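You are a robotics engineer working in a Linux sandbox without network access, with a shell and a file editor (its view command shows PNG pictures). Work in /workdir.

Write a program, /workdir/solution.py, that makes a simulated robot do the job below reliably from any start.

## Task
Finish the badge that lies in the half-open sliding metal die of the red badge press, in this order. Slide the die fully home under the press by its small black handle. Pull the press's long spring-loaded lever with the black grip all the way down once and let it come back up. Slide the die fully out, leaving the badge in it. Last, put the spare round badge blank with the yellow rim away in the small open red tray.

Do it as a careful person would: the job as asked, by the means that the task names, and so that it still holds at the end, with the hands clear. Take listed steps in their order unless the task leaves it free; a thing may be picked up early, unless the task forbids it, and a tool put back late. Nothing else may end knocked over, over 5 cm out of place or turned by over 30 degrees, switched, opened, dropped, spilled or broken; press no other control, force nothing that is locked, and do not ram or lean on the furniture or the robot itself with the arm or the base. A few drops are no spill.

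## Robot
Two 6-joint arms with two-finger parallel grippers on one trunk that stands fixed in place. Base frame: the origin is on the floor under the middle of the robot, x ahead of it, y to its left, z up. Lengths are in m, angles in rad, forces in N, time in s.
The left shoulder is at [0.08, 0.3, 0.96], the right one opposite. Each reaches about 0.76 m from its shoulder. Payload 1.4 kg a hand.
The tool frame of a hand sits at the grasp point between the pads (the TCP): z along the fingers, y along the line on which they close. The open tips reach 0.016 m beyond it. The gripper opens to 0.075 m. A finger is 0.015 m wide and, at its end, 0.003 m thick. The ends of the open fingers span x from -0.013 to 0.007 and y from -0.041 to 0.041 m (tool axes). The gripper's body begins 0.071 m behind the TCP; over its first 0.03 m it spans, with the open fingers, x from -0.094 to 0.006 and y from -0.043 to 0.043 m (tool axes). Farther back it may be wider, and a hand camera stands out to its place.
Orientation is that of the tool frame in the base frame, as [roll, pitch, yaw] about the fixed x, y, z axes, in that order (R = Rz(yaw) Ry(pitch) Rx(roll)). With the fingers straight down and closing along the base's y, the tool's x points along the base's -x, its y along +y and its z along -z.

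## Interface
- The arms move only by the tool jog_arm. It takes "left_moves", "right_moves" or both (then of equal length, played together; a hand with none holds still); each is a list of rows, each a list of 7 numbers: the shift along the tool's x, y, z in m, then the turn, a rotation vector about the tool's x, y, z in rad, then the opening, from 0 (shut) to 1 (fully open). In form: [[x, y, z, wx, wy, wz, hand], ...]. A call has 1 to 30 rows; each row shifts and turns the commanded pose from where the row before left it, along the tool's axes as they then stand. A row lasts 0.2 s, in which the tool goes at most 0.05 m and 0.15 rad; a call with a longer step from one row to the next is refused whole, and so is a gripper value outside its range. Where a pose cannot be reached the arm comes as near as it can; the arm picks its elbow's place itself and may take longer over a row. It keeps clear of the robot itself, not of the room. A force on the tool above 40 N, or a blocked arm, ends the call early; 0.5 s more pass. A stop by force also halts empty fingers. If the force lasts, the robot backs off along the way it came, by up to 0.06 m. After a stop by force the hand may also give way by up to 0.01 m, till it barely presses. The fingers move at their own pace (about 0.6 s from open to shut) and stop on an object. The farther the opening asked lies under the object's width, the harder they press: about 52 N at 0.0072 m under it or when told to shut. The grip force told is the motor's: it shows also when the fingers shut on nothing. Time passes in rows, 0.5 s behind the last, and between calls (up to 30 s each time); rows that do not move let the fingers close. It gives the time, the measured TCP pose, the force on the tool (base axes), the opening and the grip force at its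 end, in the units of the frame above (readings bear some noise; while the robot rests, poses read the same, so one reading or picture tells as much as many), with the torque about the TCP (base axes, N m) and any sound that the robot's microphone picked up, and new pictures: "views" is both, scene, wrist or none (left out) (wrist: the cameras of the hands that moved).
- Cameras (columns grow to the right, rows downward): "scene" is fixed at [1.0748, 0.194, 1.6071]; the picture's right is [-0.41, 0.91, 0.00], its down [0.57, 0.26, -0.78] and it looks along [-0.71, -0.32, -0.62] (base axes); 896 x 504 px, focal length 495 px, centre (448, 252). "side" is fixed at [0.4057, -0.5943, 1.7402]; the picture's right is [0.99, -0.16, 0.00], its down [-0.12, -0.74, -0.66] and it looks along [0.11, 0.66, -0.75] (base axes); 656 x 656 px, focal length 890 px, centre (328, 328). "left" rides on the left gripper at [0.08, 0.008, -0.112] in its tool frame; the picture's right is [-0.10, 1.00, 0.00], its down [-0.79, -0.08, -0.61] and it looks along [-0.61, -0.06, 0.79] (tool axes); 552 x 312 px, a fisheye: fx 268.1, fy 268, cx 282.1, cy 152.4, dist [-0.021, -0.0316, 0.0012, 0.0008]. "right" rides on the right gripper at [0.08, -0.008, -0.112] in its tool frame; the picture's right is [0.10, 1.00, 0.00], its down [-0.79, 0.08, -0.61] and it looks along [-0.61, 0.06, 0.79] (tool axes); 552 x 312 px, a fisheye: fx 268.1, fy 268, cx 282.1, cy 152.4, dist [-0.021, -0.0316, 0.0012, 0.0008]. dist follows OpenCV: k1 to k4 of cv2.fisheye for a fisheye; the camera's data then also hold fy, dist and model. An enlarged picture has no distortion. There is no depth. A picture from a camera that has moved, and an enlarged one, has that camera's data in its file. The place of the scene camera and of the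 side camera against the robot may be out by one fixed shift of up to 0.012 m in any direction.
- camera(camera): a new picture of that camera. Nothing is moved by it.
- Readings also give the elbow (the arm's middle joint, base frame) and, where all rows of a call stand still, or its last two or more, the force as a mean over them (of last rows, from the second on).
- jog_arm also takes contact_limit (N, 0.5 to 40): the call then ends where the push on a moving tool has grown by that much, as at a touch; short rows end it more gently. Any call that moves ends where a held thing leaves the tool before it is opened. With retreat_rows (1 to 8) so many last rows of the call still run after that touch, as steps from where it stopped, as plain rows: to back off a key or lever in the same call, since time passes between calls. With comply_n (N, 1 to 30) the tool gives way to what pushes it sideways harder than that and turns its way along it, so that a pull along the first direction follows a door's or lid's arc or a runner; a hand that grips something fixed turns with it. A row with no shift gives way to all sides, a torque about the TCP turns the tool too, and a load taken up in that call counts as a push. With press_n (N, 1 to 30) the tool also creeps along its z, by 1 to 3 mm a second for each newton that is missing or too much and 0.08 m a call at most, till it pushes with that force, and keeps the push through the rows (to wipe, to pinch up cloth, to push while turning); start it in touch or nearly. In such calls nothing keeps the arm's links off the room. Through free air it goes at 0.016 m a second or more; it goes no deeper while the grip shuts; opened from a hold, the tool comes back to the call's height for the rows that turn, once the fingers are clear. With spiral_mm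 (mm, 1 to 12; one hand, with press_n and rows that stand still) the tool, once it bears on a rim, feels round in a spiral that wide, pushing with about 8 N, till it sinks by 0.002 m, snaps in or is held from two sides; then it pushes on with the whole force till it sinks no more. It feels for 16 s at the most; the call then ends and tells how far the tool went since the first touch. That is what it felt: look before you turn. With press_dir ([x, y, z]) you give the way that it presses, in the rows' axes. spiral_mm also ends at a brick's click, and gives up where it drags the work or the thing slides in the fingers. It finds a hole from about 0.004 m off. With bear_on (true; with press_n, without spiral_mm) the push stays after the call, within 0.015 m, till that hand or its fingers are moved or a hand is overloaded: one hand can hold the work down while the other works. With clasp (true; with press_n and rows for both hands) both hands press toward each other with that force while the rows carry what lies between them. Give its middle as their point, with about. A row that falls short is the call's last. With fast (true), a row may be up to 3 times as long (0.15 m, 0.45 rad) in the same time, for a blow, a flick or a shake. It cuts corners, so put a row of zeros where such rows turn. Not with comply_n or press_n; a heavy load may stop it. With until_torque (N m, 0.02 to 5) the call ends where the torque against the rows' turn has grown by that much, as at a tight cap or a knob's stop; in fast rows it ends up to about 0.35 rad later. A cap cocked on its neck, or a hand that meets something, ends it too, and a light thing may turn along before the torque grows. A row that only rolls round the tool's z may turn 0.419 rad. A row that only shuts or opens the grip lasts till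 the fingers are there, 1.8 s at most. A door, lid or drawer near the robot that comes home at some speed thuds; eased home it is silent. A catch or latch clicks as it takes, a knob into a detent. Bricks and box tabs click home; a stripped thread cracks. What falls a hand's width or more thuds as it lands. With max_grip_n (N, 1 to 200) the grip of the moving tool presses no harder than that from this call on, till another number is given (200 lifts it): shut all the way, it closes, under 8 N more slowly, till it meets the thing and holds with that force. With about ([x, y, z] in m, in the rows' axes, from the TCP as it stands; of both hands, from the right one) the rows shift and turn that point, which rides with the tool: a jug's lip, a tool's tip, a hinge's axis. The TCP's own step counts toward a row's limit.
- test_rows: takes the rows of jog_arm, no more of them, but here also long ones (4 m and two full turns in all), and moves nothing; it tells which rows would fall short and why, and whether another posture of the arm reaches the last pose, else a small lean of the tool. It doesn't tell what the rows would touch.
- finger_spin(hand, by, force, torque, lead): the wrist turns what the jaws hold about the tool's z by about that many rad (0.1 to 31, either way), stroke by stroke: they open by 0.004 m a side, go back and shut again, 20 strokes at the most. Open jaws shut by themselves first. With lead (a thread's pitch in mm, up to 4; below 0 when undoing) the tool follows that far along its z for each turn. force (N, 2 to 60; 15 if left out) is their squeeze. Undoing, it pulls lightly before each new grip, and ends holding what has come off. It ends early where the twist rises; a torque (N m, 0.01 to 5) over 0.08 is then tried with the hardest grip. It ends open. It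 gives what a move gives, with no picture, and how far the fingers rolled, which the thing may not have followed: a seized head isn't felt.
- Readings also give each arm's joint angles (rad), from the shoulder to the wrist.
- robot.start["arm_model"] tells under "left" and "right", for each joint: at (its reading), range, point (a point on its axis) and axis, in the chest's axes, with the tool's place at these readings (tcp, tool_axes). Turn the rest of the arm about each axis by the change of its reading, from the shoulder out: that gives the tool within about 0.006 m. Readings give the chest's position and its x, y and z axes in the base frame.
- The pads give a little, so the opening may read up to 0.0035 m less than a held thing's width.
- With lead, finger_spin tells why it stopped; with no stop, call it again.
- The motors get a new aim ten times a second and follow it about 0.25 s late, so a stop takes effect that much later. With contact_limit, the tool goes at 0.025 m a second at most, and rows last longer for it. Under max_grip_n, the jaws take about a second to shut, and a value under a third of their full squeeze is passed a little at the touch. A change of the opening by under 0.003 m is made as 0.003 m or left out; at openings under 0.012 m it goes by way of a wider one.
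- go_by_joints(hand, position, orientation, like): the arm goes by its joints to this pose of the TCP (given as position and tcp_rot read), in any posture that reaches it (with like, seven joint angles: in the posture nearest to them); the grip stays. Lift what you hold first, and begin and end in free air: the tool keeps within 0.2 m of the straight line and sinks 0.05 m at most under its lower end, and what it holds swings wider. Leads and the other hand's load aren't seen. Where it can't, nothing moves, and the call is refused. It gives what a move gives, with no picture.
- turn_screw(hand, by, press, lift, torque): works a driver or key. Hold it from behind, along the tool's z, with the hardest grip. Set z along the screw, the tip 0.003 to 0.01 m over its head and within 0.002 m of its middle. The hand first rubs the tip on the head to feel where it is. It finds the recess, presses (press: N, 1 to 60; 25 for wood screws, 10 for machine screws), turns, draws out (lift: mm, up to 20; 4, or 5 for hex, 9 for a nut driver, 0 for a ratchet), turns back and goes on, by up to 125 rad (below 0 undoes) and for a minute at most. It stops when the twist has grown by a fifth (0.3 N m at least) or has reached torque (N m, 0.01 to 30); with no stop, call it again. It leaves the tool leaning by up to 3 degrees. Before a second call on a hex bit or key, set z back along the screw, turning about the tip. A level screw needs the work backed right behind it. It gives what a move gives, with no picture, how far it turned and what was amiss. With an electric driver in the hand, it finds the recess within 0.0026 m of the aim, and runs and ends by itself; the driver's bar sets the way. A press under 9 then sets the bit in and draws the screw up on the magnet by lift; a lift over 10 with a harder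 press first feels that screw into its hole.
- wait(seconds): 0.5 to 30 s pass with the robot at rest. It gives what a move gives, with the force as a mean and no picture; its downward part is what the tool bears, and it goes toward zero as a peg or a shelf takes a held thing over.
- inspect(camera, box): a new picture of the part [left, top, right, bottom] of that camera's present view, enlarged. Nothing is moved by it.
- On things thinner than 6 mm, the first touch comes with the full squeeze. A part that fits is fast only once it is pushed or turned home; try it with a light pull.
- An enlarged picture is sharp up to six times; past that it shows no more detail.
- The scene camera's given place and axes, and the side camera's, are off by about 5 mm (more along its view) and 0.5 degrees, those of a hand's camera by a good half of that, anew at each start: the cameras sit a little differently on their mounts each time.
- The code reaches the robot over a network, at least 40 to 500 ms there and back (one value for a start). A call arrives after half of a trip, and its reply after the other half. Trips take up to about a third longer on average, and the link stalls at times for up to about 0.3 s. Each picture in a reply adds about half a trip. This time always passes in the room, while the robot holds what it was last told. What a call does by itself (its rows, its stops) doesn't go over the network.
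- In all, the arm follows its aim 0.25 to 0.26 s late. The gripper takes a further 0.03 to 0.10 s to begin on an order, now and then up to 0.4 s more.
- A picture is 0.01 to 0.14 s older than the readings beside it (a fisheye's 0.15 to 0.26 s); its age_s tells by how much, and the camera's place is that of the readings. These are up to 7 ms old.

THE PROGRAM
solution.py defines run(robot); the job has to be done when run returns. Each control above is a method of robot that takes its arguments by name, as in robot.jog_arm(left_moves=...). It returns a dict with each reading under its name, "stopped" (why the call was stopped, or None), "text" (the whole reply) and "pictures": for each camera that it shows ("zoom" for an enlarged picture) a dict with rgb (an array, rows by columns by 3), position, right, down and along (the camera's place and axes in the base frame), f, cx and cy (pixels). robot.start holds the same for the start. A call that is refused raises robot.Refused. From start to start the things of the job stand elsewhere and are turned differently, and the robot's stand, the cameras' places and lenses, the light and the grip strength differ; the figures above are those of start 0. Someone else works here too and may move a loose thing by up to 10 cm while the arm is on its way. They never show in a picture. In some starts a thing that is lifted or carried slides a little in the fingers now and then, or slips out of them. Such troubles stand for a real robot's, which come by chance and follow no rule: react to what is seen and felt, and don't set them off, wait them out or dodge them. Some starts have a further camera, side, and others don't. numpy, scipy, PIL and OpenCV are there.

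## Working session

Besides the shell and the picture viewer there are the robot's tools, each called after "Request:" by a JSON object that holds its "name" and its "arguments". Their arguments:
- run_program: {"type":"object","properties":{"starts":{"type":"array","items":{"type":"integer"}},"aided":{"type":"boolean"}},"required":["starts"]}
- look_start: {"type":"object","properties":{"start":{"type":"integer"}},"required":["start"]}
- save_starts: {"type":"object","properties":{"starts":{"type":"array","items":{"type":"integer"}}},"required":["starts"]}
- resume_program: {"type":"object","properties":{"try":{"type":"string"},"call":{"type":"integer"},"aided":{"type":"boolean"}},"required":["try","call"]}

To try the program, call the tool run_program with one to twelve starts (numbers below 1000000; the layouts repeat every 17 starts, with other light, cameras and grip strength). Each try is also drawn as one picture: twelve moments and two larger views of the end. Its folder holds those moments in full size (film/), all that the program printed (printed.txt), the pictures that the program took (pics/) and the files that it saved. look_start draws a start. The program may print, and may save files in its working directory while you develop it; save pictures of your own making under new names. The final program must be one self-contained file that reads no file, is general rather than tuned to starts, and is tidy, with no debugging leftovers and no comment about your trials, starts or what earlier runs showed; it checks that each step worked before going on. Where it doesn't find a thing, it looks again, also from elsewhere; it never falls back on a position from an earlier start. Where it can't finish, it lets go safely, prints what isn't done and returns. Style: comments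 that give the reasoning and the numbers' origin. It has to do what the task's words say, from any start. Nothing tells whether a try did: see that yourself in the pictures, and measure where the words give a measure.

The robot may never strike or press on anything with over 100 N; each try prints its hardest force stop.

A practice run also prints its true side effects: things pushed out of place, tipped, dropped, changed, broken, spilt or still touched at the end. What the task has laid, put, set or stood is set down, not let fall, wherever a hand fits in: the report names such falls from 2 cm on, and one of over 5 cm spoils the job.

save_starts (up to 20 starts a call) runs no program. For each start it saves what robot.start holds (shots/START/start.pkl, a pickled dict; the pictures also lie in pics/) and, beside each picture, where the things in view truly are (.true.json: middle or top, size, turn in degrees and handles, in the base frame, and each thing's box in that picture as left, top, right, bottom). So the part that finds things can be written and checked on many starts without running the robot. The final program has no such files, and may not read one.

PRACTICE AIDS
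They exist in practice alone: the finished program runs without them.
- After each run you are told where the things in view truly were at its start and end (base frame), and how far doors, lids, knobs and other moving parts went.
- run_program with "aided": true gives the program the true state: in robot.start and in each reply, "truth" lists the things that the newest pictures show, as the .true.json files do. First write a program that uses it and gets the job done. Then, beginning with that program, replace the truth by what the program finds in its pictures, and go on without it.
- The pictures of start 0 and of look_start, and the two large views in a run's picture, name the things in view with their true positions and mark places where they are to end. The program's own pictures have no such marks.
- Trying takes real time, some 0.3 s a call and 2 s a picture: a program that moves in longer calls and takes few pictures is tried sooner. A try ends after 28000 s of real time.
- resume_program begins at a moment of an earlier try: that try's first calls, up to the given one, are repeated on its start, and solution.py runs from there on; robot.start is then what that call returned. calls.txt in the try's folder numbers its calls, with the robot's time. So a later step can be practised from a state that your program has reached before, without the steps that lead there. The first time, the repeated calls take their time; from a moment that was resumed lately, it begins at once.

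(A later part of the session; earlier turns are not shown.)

View /workdir/pics/m_scene_a.png

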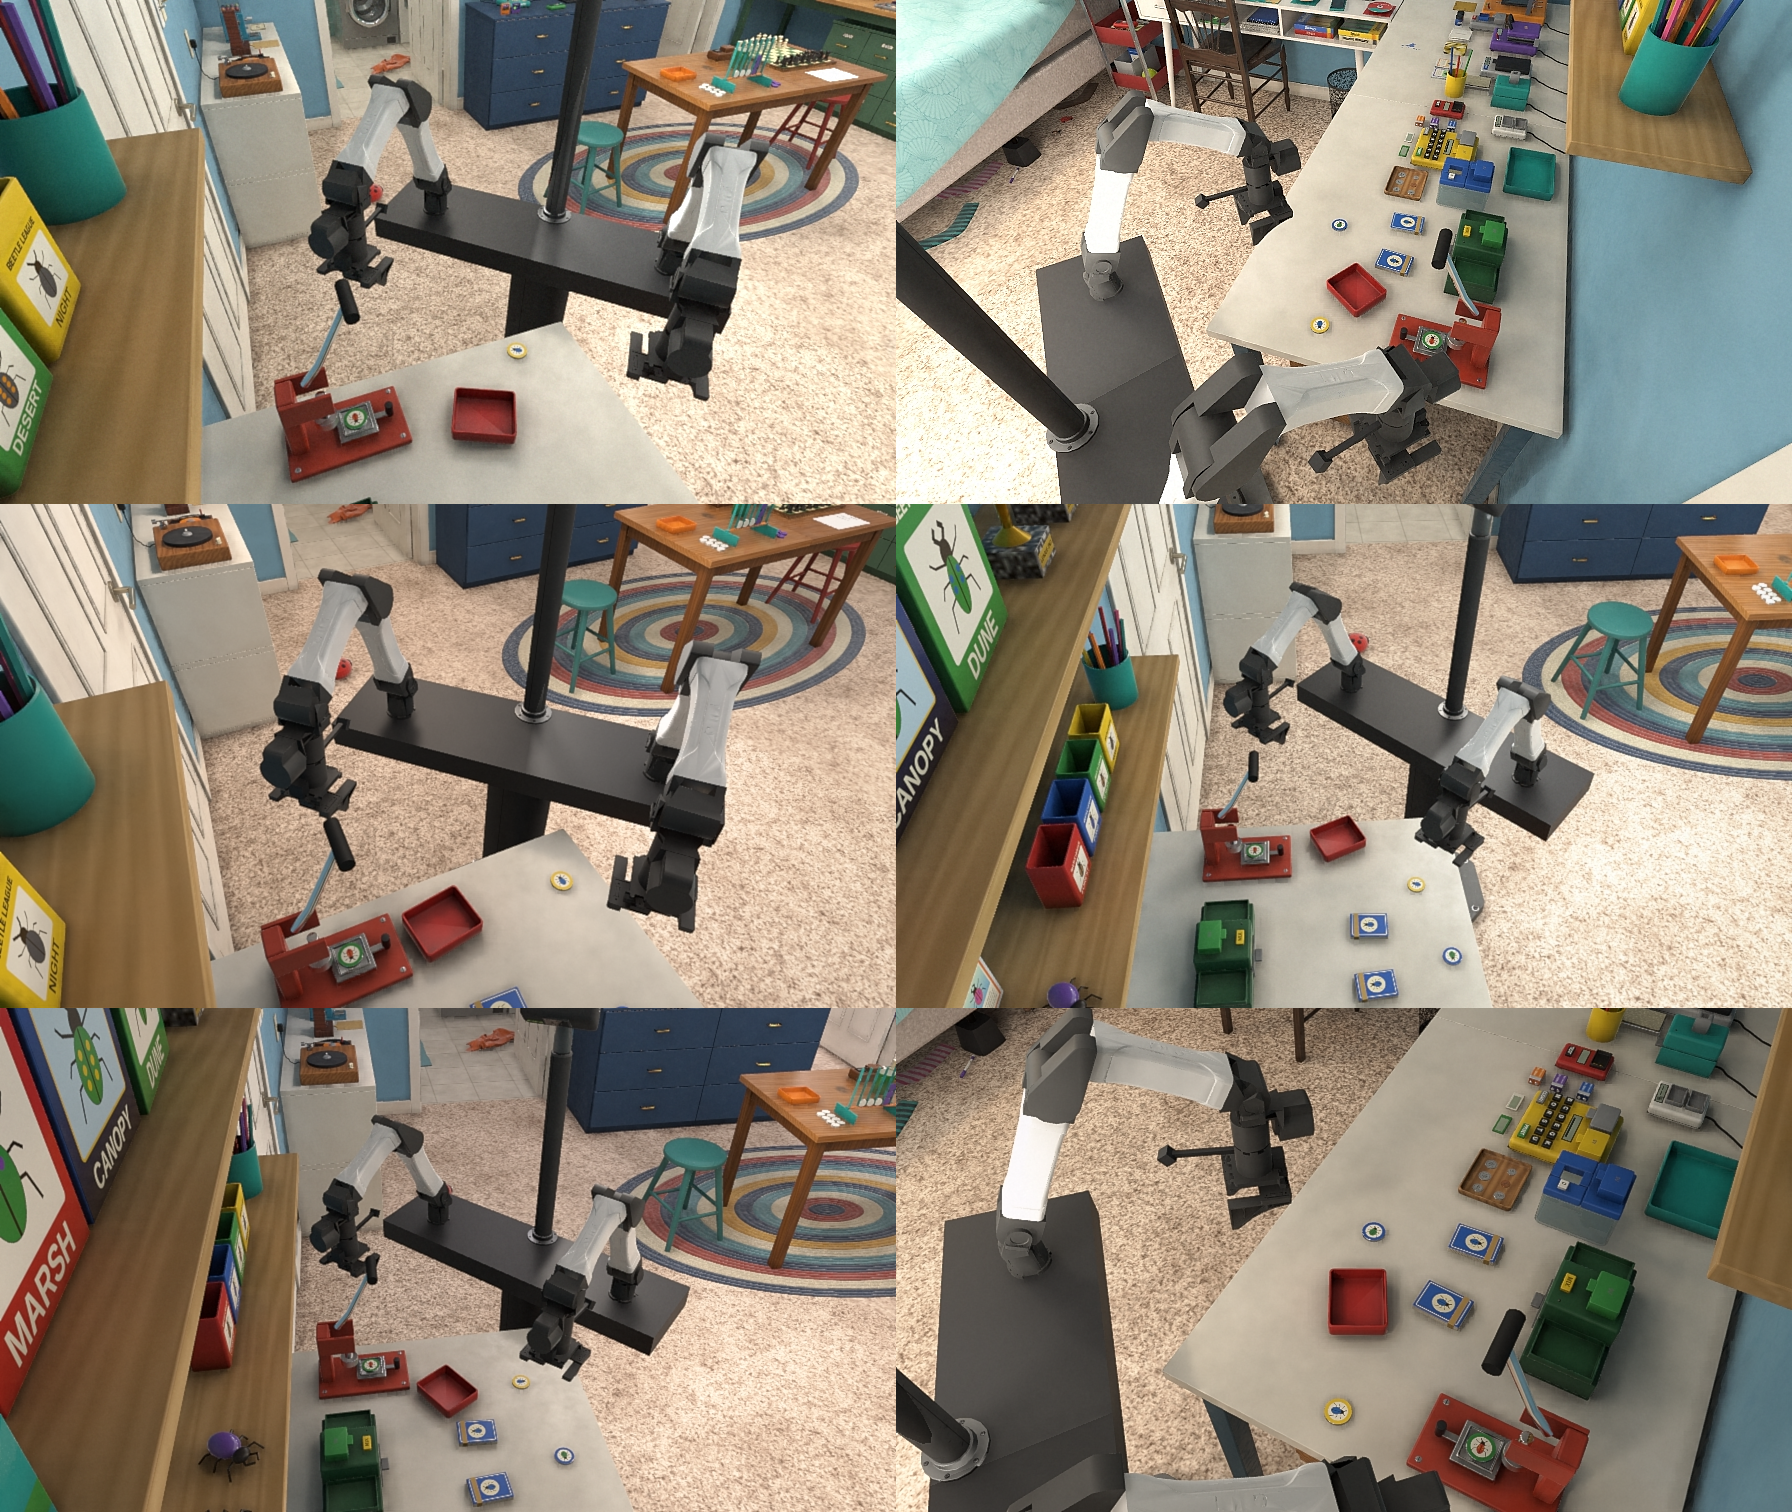

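View /workdir/pics/m_scene_b.png

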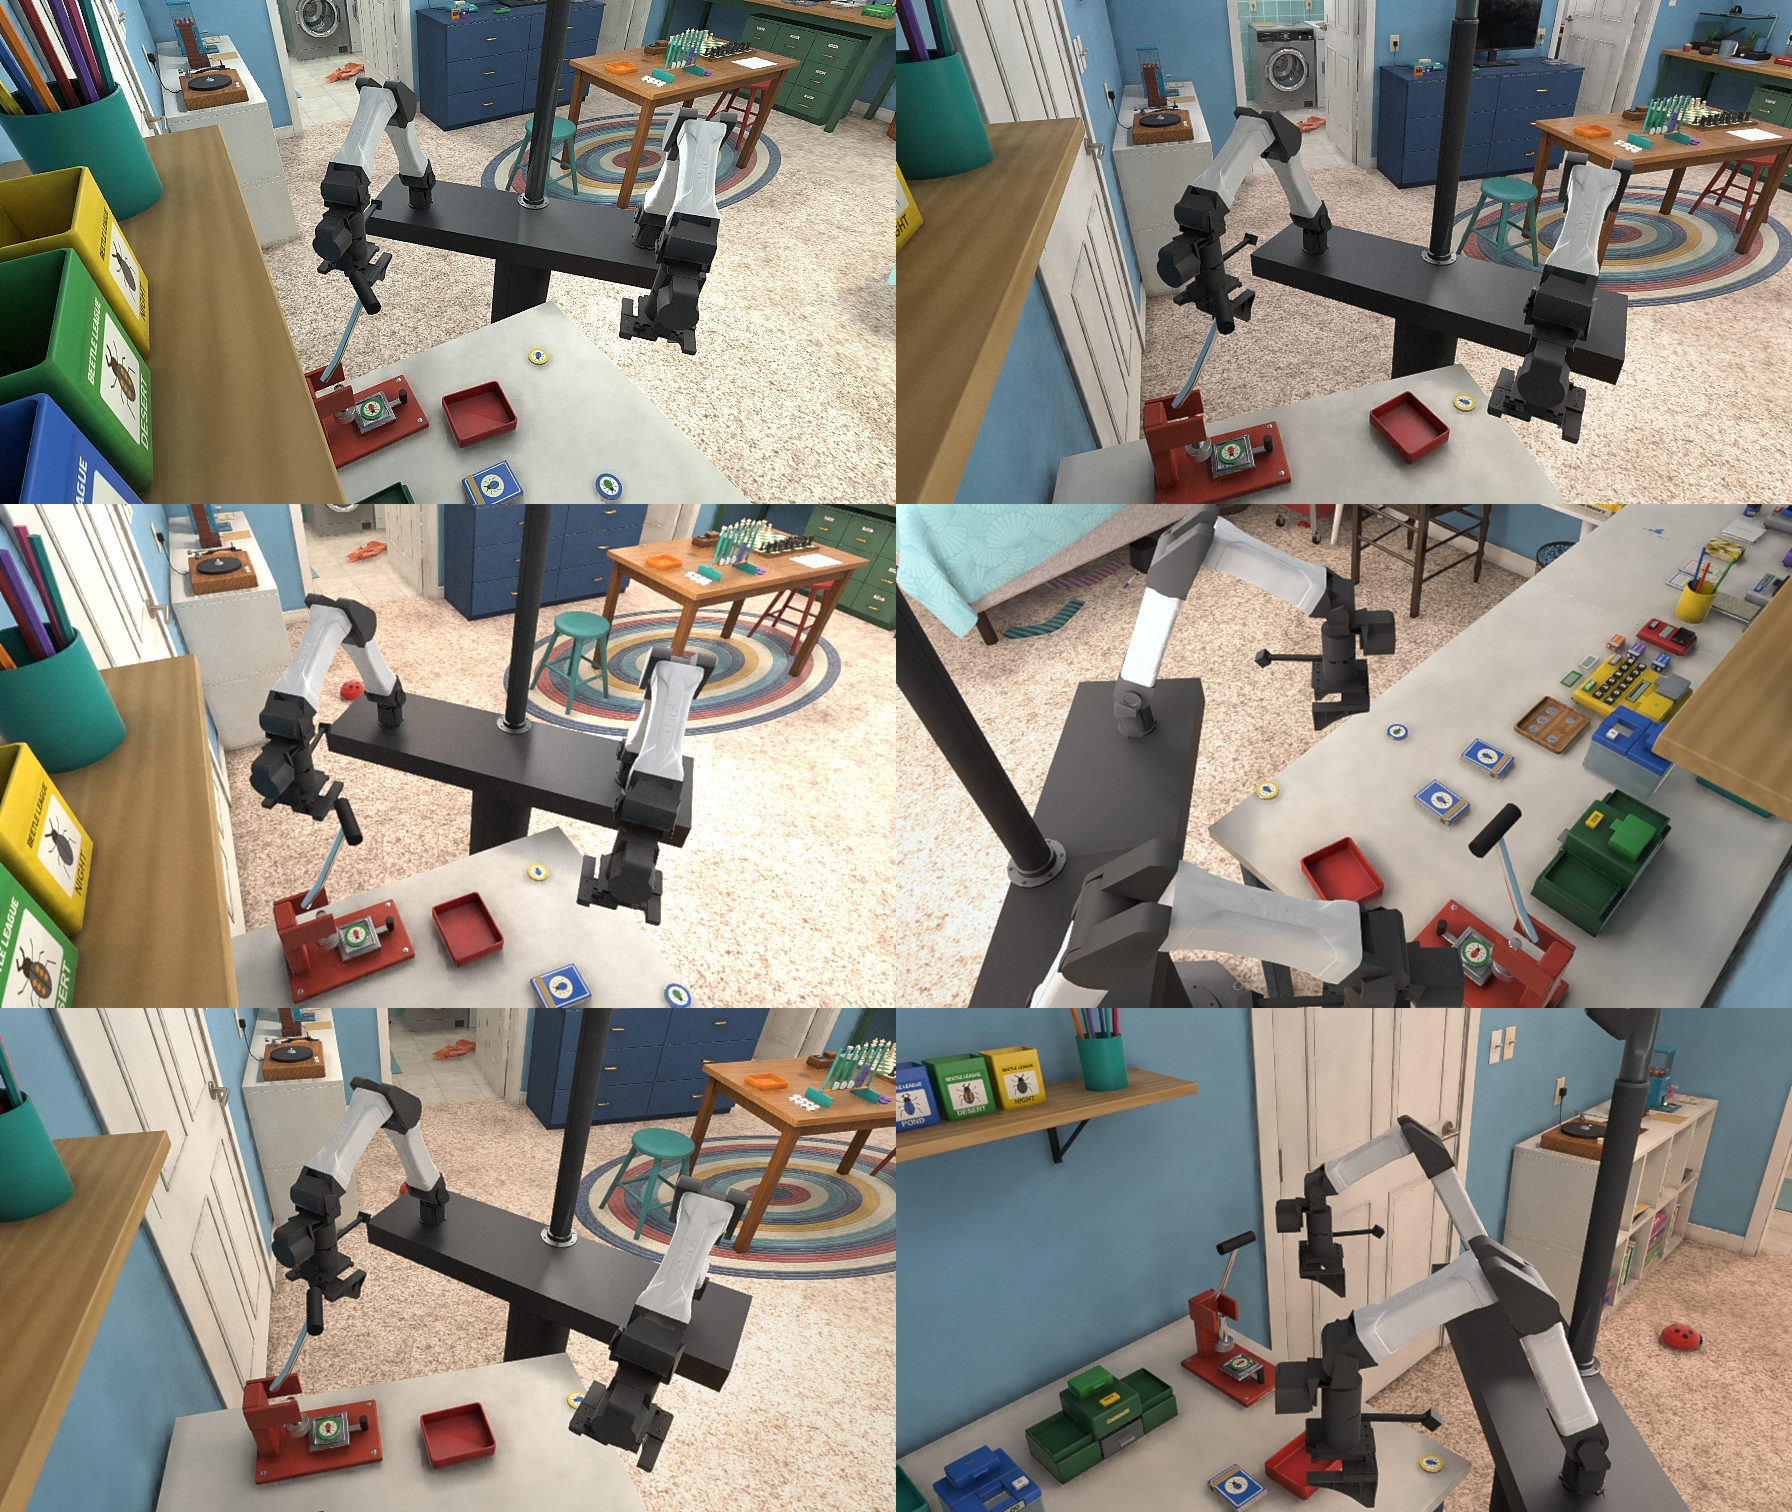

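View /workdir/pics/m_scene_c.png

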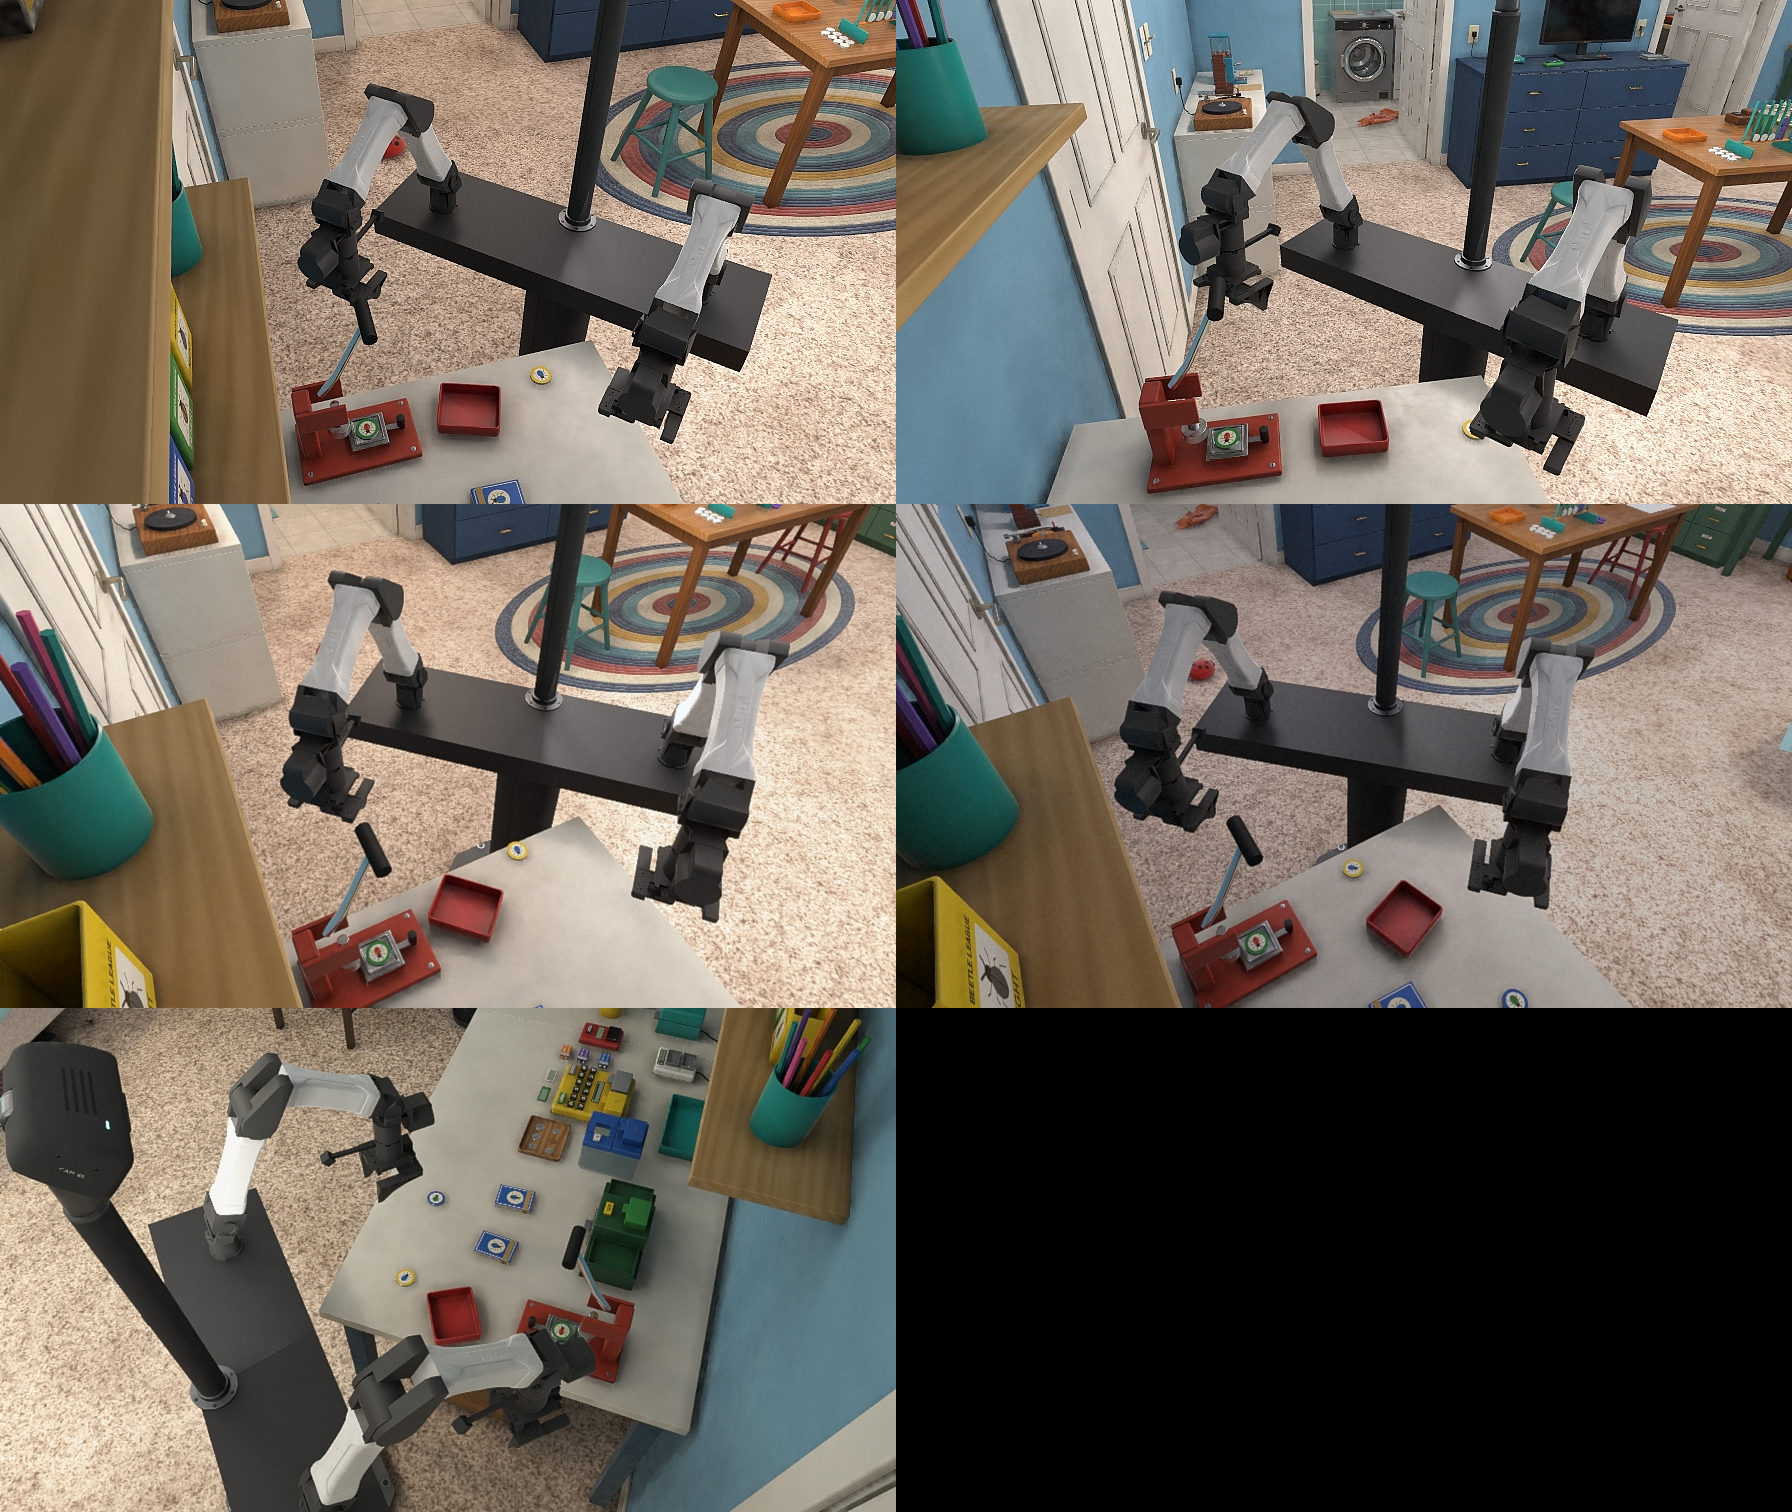

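```bash
cd /workdir; cat > solution.py <<'E'
import numpy as np, pickle
def proj(p,X):
    d=np.array(X)-p['position']; z=d@p['along']
    return np.array([p['cx']+p['f']*(d@p['right'])/z, p['cy']+p['f']*(d@p['down'])/z]), p['f']/z
def run(robot):
    T=robot.start['truth']
    print(T if not isinstance(T,list) else T[:3])
    if isinstance(T,dict): T=T['things']
    ram=[t for t in T if t['name']=='press ram'][0]['centre']
    ram=np.array(ram)
    out=[]
    for cam in ('scene','side'):
        p=robot.start['pictures'][cam]
        for X,r in ((ram+[-0.03,0.03,0.0],0.15),(ram+[-0.03,0.03,0.17],0.15),(np.array(robot.start['left_position'])+[0,0,0.12],0.17),(np.array(robot.start['right_position'])+[0,0,0.12],0.17)):
            c,s=proj(p,X); h,w=p['rgb'].shape[:2]
            box=[int(max(0,c[0]-r*s)),int(max(0,c[1]-r*s)),int(min(w,c[0]+r*s)),int(min(h,c[1]+r*s))]
            try:
                z=robot.inspect(camera=cam,box=box)
                print(cam,box,{k:(v if k!='rgb' else v.shape) for k,v in z['pictures']['zoom'].items()})
                out.append(z)
            except robot.Refused as e: print('refused',e)
    print(z['text'])
    pickle.dump(out,open('zooms.pkl','wb'))
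E
```

```text
(no output)
```

Request:
{"name": "run_program", "arguments": {"starts": [11,0], "aided": true}}

```text
start 11: the program ran to its end; ended at 1 s after 8 calls; force stops 0; side effects: badge press lever was not taken as far as it goes; picture: runs/002_start11/film.png
truly, at the start (base frame, m): badge die middle [0.622, -0.141, 0.773], slid to 0.05 (shut 0.0, open 0.085); badge press lever middle [0.624, -0.144, 1.045], turned to -0.0 degrees (shut 0.0, open 60.0); badge blank middle [0.262, 0.142, 0.753], turned 71.0 degrees; badge tin middle [0.49, 0.138, 0.765], turned -134.0 degrees; badge blank middle [0.549, 0.371, 0.753], turned -45.0 degrees; half deck middle [0.612, 0.18, 0.756], turned -139.0 degrees; badge blank middle [0.626, -0.145, 0.784], turned -45.0 degrees; press ram middle [0.661, -0.18, 0.828], slid to 0.0 (shut -0.001, open 0.022); half deck middle [0.718, 0.286, 0.756], turned -131.0 degrees; night drawer middle [0.553, 0.182, 0.489], slid to 0.0 (shut 0.0, open 0.27)
truly, at the end (base frame, m): badge die middle [0.622, -0.141, 0.773], slid to 0.05 (shut 0.0, open 0.085); badge press lever middle [0.624, -0.144, 1.045], turned to -0.0 degrees (shut 0.0, open 60.0); badge blank middle [0.262, 0.142, 0.753], turned 71.0 degrees; badge tin middle [0.49, 0.138, 0.765], turned -134.0 degrees; badge blank middle [0.549, 0.371, 0.753], turned -45.0 degrees; half deck middle [0.612, 0.18, 0.756], turned -139.0 degrees; badge blank middle [0.626, -0.145, 0.784], turned -45.0 degrees; press ram middle [0.661, -0.18, 0.828], slid to 0.0 (shut -0.001, open 0.022); half deck middle [0.718, 0.286, 0.756], turned -131.0 degrees; night drawer middle [0.553, 0.182, 0.489], slid to 0.0 (shut 0.0, open 0.27)
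truly, parts that move: badge die slides from 0 (shut) to 85 (open) mm: 50 at the start, 50 to 50 on the way, 50 at the end; badge press lever turns from 0 (shut) to 60 (open) degrees: -0 at the start, -0 to -0 on the way, -0 at the end; press ram slides from -1 (shut) to 22 (open) mm: 0 at the start, 0 to 0 on the way, 0 at the end; night drawer slides from 0 (shut) to 270 (open) mm: 0 at the start, 0 to 0 on the way, 0 at the end
.91], 'now': -0.0, 'shut_open': [0.0, 60.0]}, {'name': 'badge blank', 'centre': [0.262, 0.142, 0.753], 'size': [0.044, 0.044, 0.006], 'yaw': 71.0, 'tilt': 0, 'foot_top_z': [0.75, 0.756]}]
scene [270, 267, 411, 408] {'position': array([0.4823, 1.0561, 1.6642]), 'right': array([-0.9978,  0.066 ,  0.    ]), 'down': array([ 0.0308,  0.4657, -0.8844]), 'along': array([-0.0584, -0.8825, -0.4667]), 'f': 2433.4, 'cx': 832.3, 'cy': -53.6, 'age_s': 0.092, 'rgb': (504, 896, 3)}
scene [259, 193, 409, 342] {'position': array([0.4823, 1.0561, 1.6642]), 'right': array([-0.9978,  0.066 ,  0.    ]), 'down': array([ 0.0308,  0.4657, -0.8844]), 'along': array([-0.0584, -0.8825, -0.4667]), 'f': 2302.7, 'cx': 833.6, 'cy': 199.6, 'age_s': 0.068, 'rgb': (504, 896, 3)}
scene [354, 293, 591, 504] {'position': array([0.4823, 1.0561, 1.6642]), 'right': array([-0.9978,  0.066 ,  0.    ]), 'down': array([ 0.0308,  0.4657, -0.8844]), 'along': array([-0.0584, -0.8825, -0.4667]), 'f': 1626.1, 'cx': 389.5, 'cy': -97.9, 'age_s': 0.102, 'rgb': (504, 896, 3)}
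scene [369, 152, 522, 305] {'position': array([0.4823, 1.0561, 1.6642]), 'right': array([-0.9978,  0.066 ,  0.    ]), 'down': array([ 0.0308,  0.4657, -0.8844]), 'along': array([-0.0584, -0.8825, -0.4667]), 'f': 2242.5, 'cx': 456.2, 'cy': 329.4, 'age_s': 0.058, 'rgb': (504, 896, 3)}
side [78, 435, 298, 655] {'position': array([1.0482, 0.2073, 1.6304]), 'right': array([-0.3479,  0.9375,  0.    ]), 'down': array([ 0.5921,  0.2197, -0.7753]), 'along': array([-0.7269, -0.2697, -0.6316]), 'f': 1980.5, 'cx': 745.5, 'cy': -319.1, 'age_s': 0.075, 'rgb': (656, 656, 3)}
side [45, 340, 294, 589] {'position': array([1.0482, 0.2073, 1.6304]), 'right': array([-0.3479,  0.9375,  0.    ]), 'down': array([ 0.5921,  0.2197, -0.7753]), 'along': array([-0.7269, -0.2697, -0.6316]), 'f': 1749.9, 'cx': 745.6, 'cy': -31.6, 'age_s': 0.099, 'rgb': (656, 656, 3)}
side [442, 288, 656, 556] {'position': array([1.0482, 0.2073, 1.6304]), 'right': array([-0.3479,  0.9375,  0.    ]), 'down': array([ 0.5921,  0.2197, -0.7753]), 'along': array([-0.7269, -0.2697, -0.6316]), 'f': 1625.8, 'cx': -146.9, 'cy': 97.9, 'age_s': 0.065, 'rgb': (656, 656, 3)}
side [49, 208, 273, 432] {'position': array([1.0482, 0.2073, 1.6304]), 'right': array([-0.3479,  0.9375,  0.    ]), 'down': array([ 0.5921,  0.2197, -0.7753]), 'along': array([-0.7269, -0.2697, -0.6316]), 'f': 1945.2, 'cx': 817.1, 'cy': 351.4, 'age_s': 0.099, 'rgb': (656, 656, 3)}
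2.93 times; it has an f, cx and cy of its own

start 0: the program ran to its end; ended at 1 s after 8 calls; force stops 0; side effects: badge press lever was not taken as far as it goes; picture: runs/002_start0/film.png
truly, at the start (base frame, m): badge die middle [0.657, -0.176, 0.773], slid to 0.05 (shut 0.0, open 0.085); badge press lever middle [0.66, -0.179, 1.045], turned to -0.0 degrees (shut 0.0, open 60.0); badge blank middle [0.354, 0.036, 0.753], turned -168.0 degrees; badge tin middle [0.542, 0.03, 0.765], turned 110.0 degrees; badge blank middle [0.655, 0.344, 0.753], turned -45.0 degrees; badge blank middle [0.661, -0.18, 0.784], turned -45.0 degrees; press ram middle [0.697, -0.216, 0.828], slid to 0.0 (shut -0.001, open 0.022); half deck middle [0.718, 0.153, 0.756], turned -139.0 degrees; half deck middle [0.824, 0.259, 0.756], turned -131.0 degrees
truly, at the end (base frame, m): badge die middle [0.657, -0.176, 0.773], slid to 0.05 (shut 0.0, open 0.085); badge press lever middle [0.66, -0.179, 1.045], turned to -0.0 degrees (shut 0.0, open 60.0); badge blank middle [0.354, 0.036, 0.753], turned -168.0 degrees; badge tin middle [0.542, 0.03, 0.765], turned 110.0 degrees; badge blank middle [0.655, 0.344, 0.753], turned -45.0 degrees; badge blank middle [0.661, -0.18, 0.784], turned -45.0 degrees; press ram middle [0.697, -0.216, 0.828], slid to 0.0 (shut -0.001, open 0.022); half deck middle [0.718, 0.153, 0.756], turned -139.0 degrees; half deck middle [0.824, 0.259, 0.756], turned -131.0 degrees
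truly, parts that move: badge die slides from 0 (shut) to 85 (open) mm: 50 at the start, 50 to 50 on the way, 50 at the end; badge press lever turns from 0 (shut) to 60 (open) degrees: -0 at the start, -0 to -0 on the way, -0 at the end; press ram slides from -1 (shut) to 22 (open) mm: 0 at the start, 0 to 0 on the way, 0 at the end
': -0.0, 'shut_open': [0.0, 60.0]}, {'name': 'badge blank', 'centre': [0.354, 0.036, 0.753], 'size': [0.044, 0.044, 0.006], 'yaw': -168.0, 'tilt': 0, 'foot_top_z': [0.75, 0.756]}]
scene [267, 324, 432, 490] {'position': array([1.0748, 0.194 , 1.6071]), 'right': array([-0.4124,  0.911 ,  0.    ]), 'down': array([ 0.5664,  0.2564, -0.7833]), 'along': array([-0.7135, -0.3231, -0.6217]), 'f': 1503.0, 'cx': 747.1, 'cy': -218.6, 'age_s': 0.1, 'rgb': (504, 896, 3)}
scene [243, 251, 430, 438] {'position': array([1.0748, 0.194 , 1.6071]), 'right': array([-0.4124,  0.911 ,  0.    ]), 'down': array([ 0.5664,  0.2564, -0.7833]), 'along': array([-0.7135, -0.3231, -0.6217]), 'f': 1334.2, 'cx': 748.5, 'cy': 2.7, 'age_s': 0.057, 'rgb': (504, 896, 3)}
scene [572, 219, 777, 423] {'position': array([1.0748, 0.194 , 1.6071]), 'right': array([-0.4124,  0.911 ,  0.    ]), 'down': array([ 0.5664,  0.2564, -0.7833]), 'along': array([-0.7135, -0.3231, -0.6217]), 'f': 1223.1, 'cx': -111.6, 'cy': 81.5, 'age_s': 0.08, 'rgb': (504, 896, 3)}
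scene [281, 150, 446, 315] {'position': array([1.0748, 0.194 , 1.6071]), 'right': array([-0.4124,  0.911 ,  0.    ]), 'down': array([ 0.5664,  0.2564, -0.7833]), 'along': array([-0.7135, -0.3231, -0.6217]), 'f': 1512.1, 'cx': 706.1, 'cy': 311.6, 'age_s': 0.104, 'rgb': (504, 896, 3)}
side [365, 439, 638, 656] {'position': array([ 0.4057, -0.5943,  1.7402]), 'right': array([ 0.9867, -0.1626,  0.    ]), 'down': array([-0.1216, -0.7376, -0.6642]), 'along': array([ 0.108 ,  0.6554, -0.7476]), 'f': 2139.0, 'cx': -88.9, 'cy': -132.2, 'age_s': 0.091, 'rgb': (656, 656, 3)}
side [371, 338, 656, 652] {'position': array([ 0.4057, -0.5943,  1.7402]), 'right': array([ 0.9867, -0.1626,  0.    ]), 'down': array([-0.1216, -0.7376, -0.6642]), 'along': array([ 0.108 ,  0.6554, -0.7476]), 'f': 1859.7, 'cx': -29.2, 'cy': -20.9, 'age_s': 0.058, 'rgb': (656, 656, 3)}
side [73, 60, 340, 326] {'position': array([ 0.4057, -0.5943,  1.7402]), 'right': array([ 0.9867, -0.1626,  0.    ]), 'down': array([-0.1216, -0.7376, -0.6642]), 'along': array([ 0.108 ,  0.6554, -0.7476]), 'f': 2187.1, 'cx': 626.5, 'cy': 659.7, 'age_s': 0.082, 'rgb': (656, 656, 3)}
side [54, 454, 463, 656] {'position': array([ 0.4057, -0.5943,  1.7402]), 'right': array([ 0.9867, -0.1626,  0.    ]), 'down': array([-0.1216, -0.7376, -0.6642]), 'along': array([ 0.108 ,  0.6554, -0.7476]), 'f': 1427.7, 'cx': 439.5, 'cy': 129.9, 'age_s': 0.106, 'rgb': (656, 656, 3)}
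1.60 times; it has an f, cx and cy of its own
```

```bash
cd /workdir; ls -R runs/002_start11 | head -60; cat runs/002_start11/calls.txt; python3 -c "
from PIL import Image
import glob
f=sorted(glob.glob('runs/002_start11/pics/*zoom*.png')); print(f)
M=Image.new('RGB',(504*4,504))
for i in range(4):
    im=Image.open(f[i]); M.paste(im.crop((196,0,700,504)),(504*i,0))
M.save('pics/z11.png')
"
```

```text
runs/002_start11:
calls.txt
film
film.png
pics
printed.txt
solution.py
zooms.pkl

runs/002_start11/film:
00_0s.png
01_0s.png
02_0s.png
03_0s.png
04_0s.png
05_0s.png
06_1s.png
07_1s.png
08_1s.png
09_1s.png
10_1s.png
11_1s.png

runs/002_start11/pics:
000_left.json
000_left.png
000_right.json
000_right.png
000_scene.json
000_scene.png
000_side.json
000_side.png
001_zoom.json
001_zoom.png
002_zoom.json
002_zoom.png
003_zoom.json
003_zoom.png
004_zoom.json
004_zoom.png
005_zoom.json
005_zoom.png
006_zoom.json
006_zoom.png
007_zoom.json
007_zoom.png
008_zoom.json
008_zoom.png
1 0.1 s inspect
2 0.2 s inspect
3 0.3 s inspect
4 0.4 s inspect
5 0.5 s inspect
6 0.6 s inspect
7 0.7 s inspect
8 0.8 s inspect
['runs/002_start11/pics/001_zoom.png', 'runs/002_start11/pics/002_zoom.png', 'runs/002_start11/pics/003_zoom.png', 'runs/002_start11/pics/004_zoom.png', 'runs/002_start11/pics/005_zoom.png', 'runs/002_start11/pics/006_zoom.png', 'runs/002_start11/pics/007_zoom.png', 'runs/002_start11/pics/008_zoom.png']
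```

View /workdir/pics/z11.png

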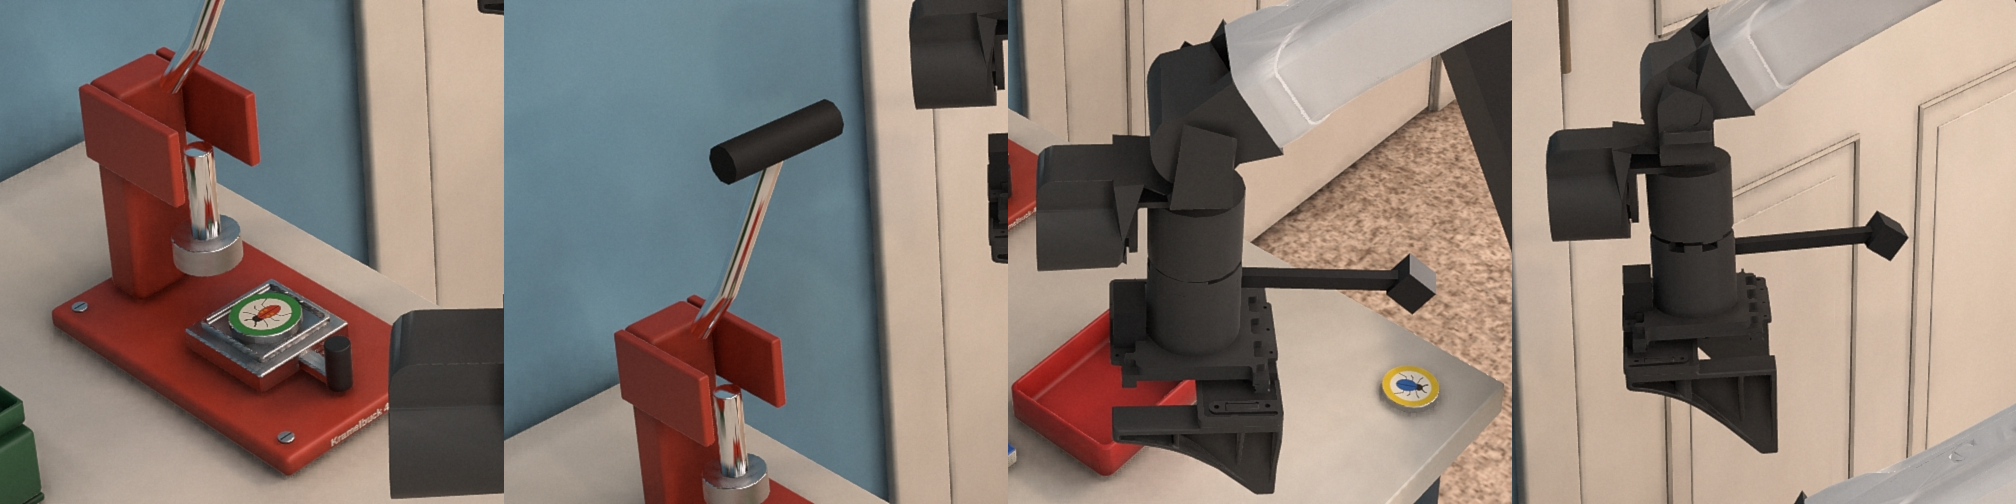

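```bash
cd /workdir; python3 -c "
from PIL import Image
M=Image.new('RGB',(656*3,656))
for i,f in enumerate(['runs/002_start11/pics/005_zoom.png','runs/002_start0/pics/005_zoom.png','runs/002_start0/pics/007_zoom.png']):
    M.paste(Image.open(f),(656*i,0))
M.save('pics/z0.png')
"
```

```text
(no output)
```

View /workdir/pics/z0.png

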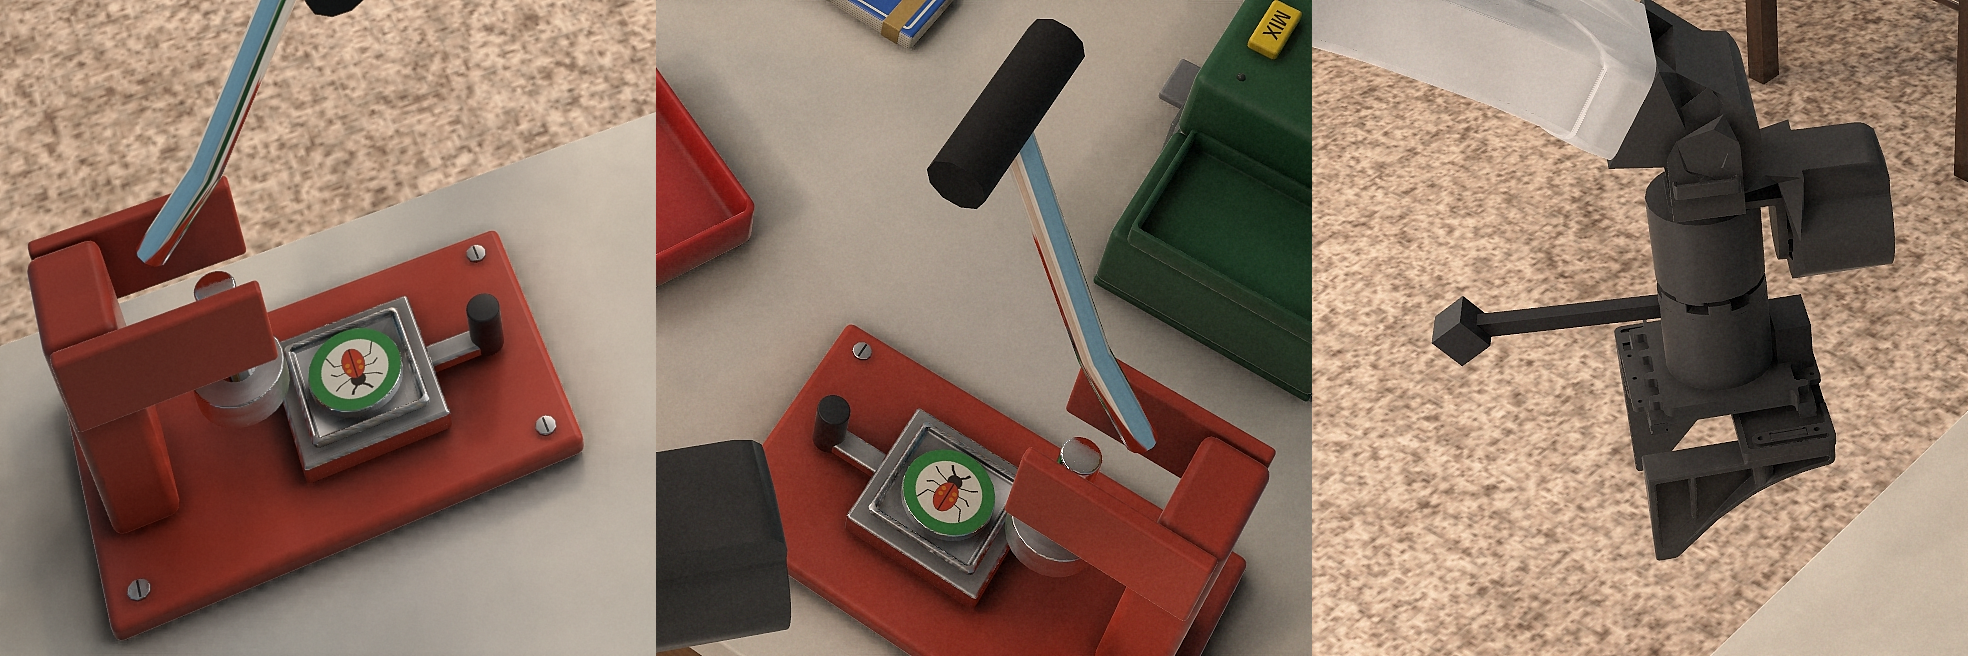

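```bash
cd /workdir; cat > ba0.py <<'E'
import json,numpy as np
from scipy.optimize import least_squares
from scipy.spatial.transform import Rotation as Rot
def cam(f):
    j=json.load(open(f)); return {k:(np.array(v) if isinstance(v,list) else v) for k,v in j.items()}
def frame(o):
    u=np.array([-1,1,0])/2**.5; return np.array(o),np.c_[u,np.cross([0,0,1],u),[0,0,1]]
O11=[0.661,-0.180,0.75];O0=[0.697,-0.216,0.75]
V=[(cam('runs/002_start11/pics/001_zoom.json'),O11,(196,0),dict(sBL=(80,307),sFL=(286,437),knob=(337,343),badge=(265,313),ram=(198,151),cTB=(80,87),cTF=(176,136),cBF=(178,206),cBB=(87,155),bFL=(291,461),bFLb=(293,476),bBL=(52,311),dFL=(265,366),dFR=(348,315),dBL=(186,322),c2TF=(252,95),c2BF=(260,162))),
(cam('runs/002_start11/pics/005_zoom.json'),O11,(0,0),dict(sFR=(476,253),sFL=(545,425),sBL=(139,589),knob=(483,308),badge=(355,370),ram=(214,285),cTB=(51,360),cTF=(261,289),cBF=(276,356),cBB=(75,430),bFL=(583,437),bFLb=(581,453),bBL=(113,625),bFR=(496,230),dFL=(450,413),dFR=(407,296),dBL=(305,467),c2TF=(226,177),c2BF=(244,250))),
(cam('runs/002_start0/pics/005_zoom.json'),O0,(-656,0),dict(sFL=(862,351),knob=(833,409),badge=(948,492),ram=(1080,455),bFL=(849,323),dFL=(920,408),dFR=(846,514),gR=(957,183),gL=(1058,44))),
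(cam('runs/002_start11/pics/002_zoom.json'),O11,(196-504,0),dict(gL=(722,165),gR=(831,116),ram=(727,394),cTB=(615,332),cTF=(708,377),cBF=(711,445),c2TF=(779,337)))]
names=sorted({k for v in V for k in v[3]})
def res(x):
    P=dict(zip(names,x[:3*len(names)].reshape(-1,3))); r=[]
    D=x[3*len(names):].reshape(-1,6)
    for i,(c,o,off,obs) in enumerate(V):
        d6=D[i if i<3 else 0]
        o,R=frame(o); Rc=Rot.from_rotvec(d6[3:]).as_matrix()@np.c_[c['right'],c['down'],c['along']]
        for k,uv in obs.items():
            d=Rc.T@(o+R@P[k]-c['position']-d6[:3])
            r+=list((np.array([c['cx'],c['cy']])+c['f']*d[:2]/d[2]-np.array(uv)-off)/1.5)
    r+=list((D[:,:3]/0.008).ravel())+list((D[:,3:]/0.008).ravel())
    r+=list((P['badge']-[0.05,0,0.037])/0.0005)+list((P['ram'][:2])/0.0005)+[(P['knob'][0]-0.1145)/0.001,P['knob'][1]/0.0005,P['bFLb'][2]/0.001]
    r+=list((P['gL']+P['gR'])/2/0.001-np.array([0.0707,0,0.33])/0.001)
    return np.array(r)
x=least_squares(res,np.zeros(3*len(names)+18)).x
for k,p in zip(names,x[:3*len(names)].reshape(-1,3)): print(k,np.round(p*1000,1))
print(np.round(x[3*len(names):].reshape(-1,6),4)); print(np.abs(res(x)).max())
E
python3 ba0.py
```

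```text
bBL [-78.5 -62.7  12.8]
bFL [139.8 -63.1  13.3]
bFLb [ 1.384e+02 -6.200e+01 -1.000e-01]
bFR [ 1162.6  4724.6 -6504.3]
badge [49.9 -0.1 37. ]
c2BF [ 16.   30.9 112.9]
c2TF [ 16.5  31.5 163. ]
cBB [-68.6 -30.8 114.6]
cBF [ 16.3 -30.  114. ]
cTB [-67.7 -29.7 163.1]
cTF [ 17.4 -28.  161.5]
dBL [ 16.2 -35.1  32.6]
dFL [ 84.1 -33.8  31.1]
dFR [84.3 34.4 30.8]
gL [ 70.  -40.  329.6]
gR [ 70.6  40.2 331. ]
knob [114.3  -0.   47.1]
ram [2.000e-01 1.000e-01 1.324e+02]
sBL [-64.9 -52.3  15.7]
sFL [125.1 -52.   16.1]
sFR [-1158.  -6354.5  9113.1]
[[ 0.0054  0.0006 -0.0034 -0.0007 -0.0029 -0.0063]
 [ 0.0012  0.0063 -0.0034 -0.0006  0.0054  0.0103]
 [-0.0011 -0.0054 -0.0016  0.0022 -0.0061  0.0011]]
2.7248154674341927
```

```bash
cd /workdir; cat > hand0.py <<'E'
import json,numpy as np,pickle,cv2
from scipy.spatial.transform import Rotation as Rot
def cam(f):
    j=json.load(open(f)); return {k:(np.array(v) if isinstance(v,list) else v) for k,v in j.items()}
out=[]
for run,s,n,hand,y in (('002_start11',11,'003','left',0.04),('002_start11',11,'004','right',0.04),('002_start0',0,'007','left',-0.04)):
    st=pickle.load(open(f'shots/{s}/start.pkl','rb'))
    c=cam(f'runs/{run}/pics/{n}_zoom.json'); im=cv2.imread(f'runs/{run}/pics/{n}_zoom.png')
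    p=np.array(st[hand+'_position']);R=Rot.from_euler('xyz',st[hand+'_tcp_rot']).as_matrix()
    # rectify on the plane y=const of the tool
    for yy in (y,0):
        xs=np.arange(-0.17,0.13,0.0006);zs=np.arange(-0.29,0.04,0.0006)
        X,Z=np.meshgrid(xs,zs);P=np.stack([X,X*0+yy,Z],-1)@R.T+p-c['position']
        u=c['cx']+c['f']*(P@c['right'])/(P@c['along']);v=c['cy']+c['f']*(P@c['down'])/(P@c['along'])
        o=cv2.remap(im,u.astype('f4'),v.astype('f4'),1)
        o=(255*(o/255.)**0.6).astype('u1')
        for g in np.arange(-0.15,0.13,0.05): 
            k=int((g+0.17)/0.0006); cv2.line(o,(k,0),(k,o.shape[0]),(0,255,255) if abs(g)<1e-6 else (0,160,0))
        for g in np.arange(-0.25,0.04,0.05): 
            k=int((g+0.29)/0.0006); cv2.line(o,(0,k),(o.shape[1],k),(0,255,255) if abs(g)<1e-6 else (0,160,0))
        out.append(o)
cv2.imwrite('pics/hand.png',np.hstack([out[2],out[3],out[4],out[5]]))
E
python3 hand0.py
```

```text
(no output)
```

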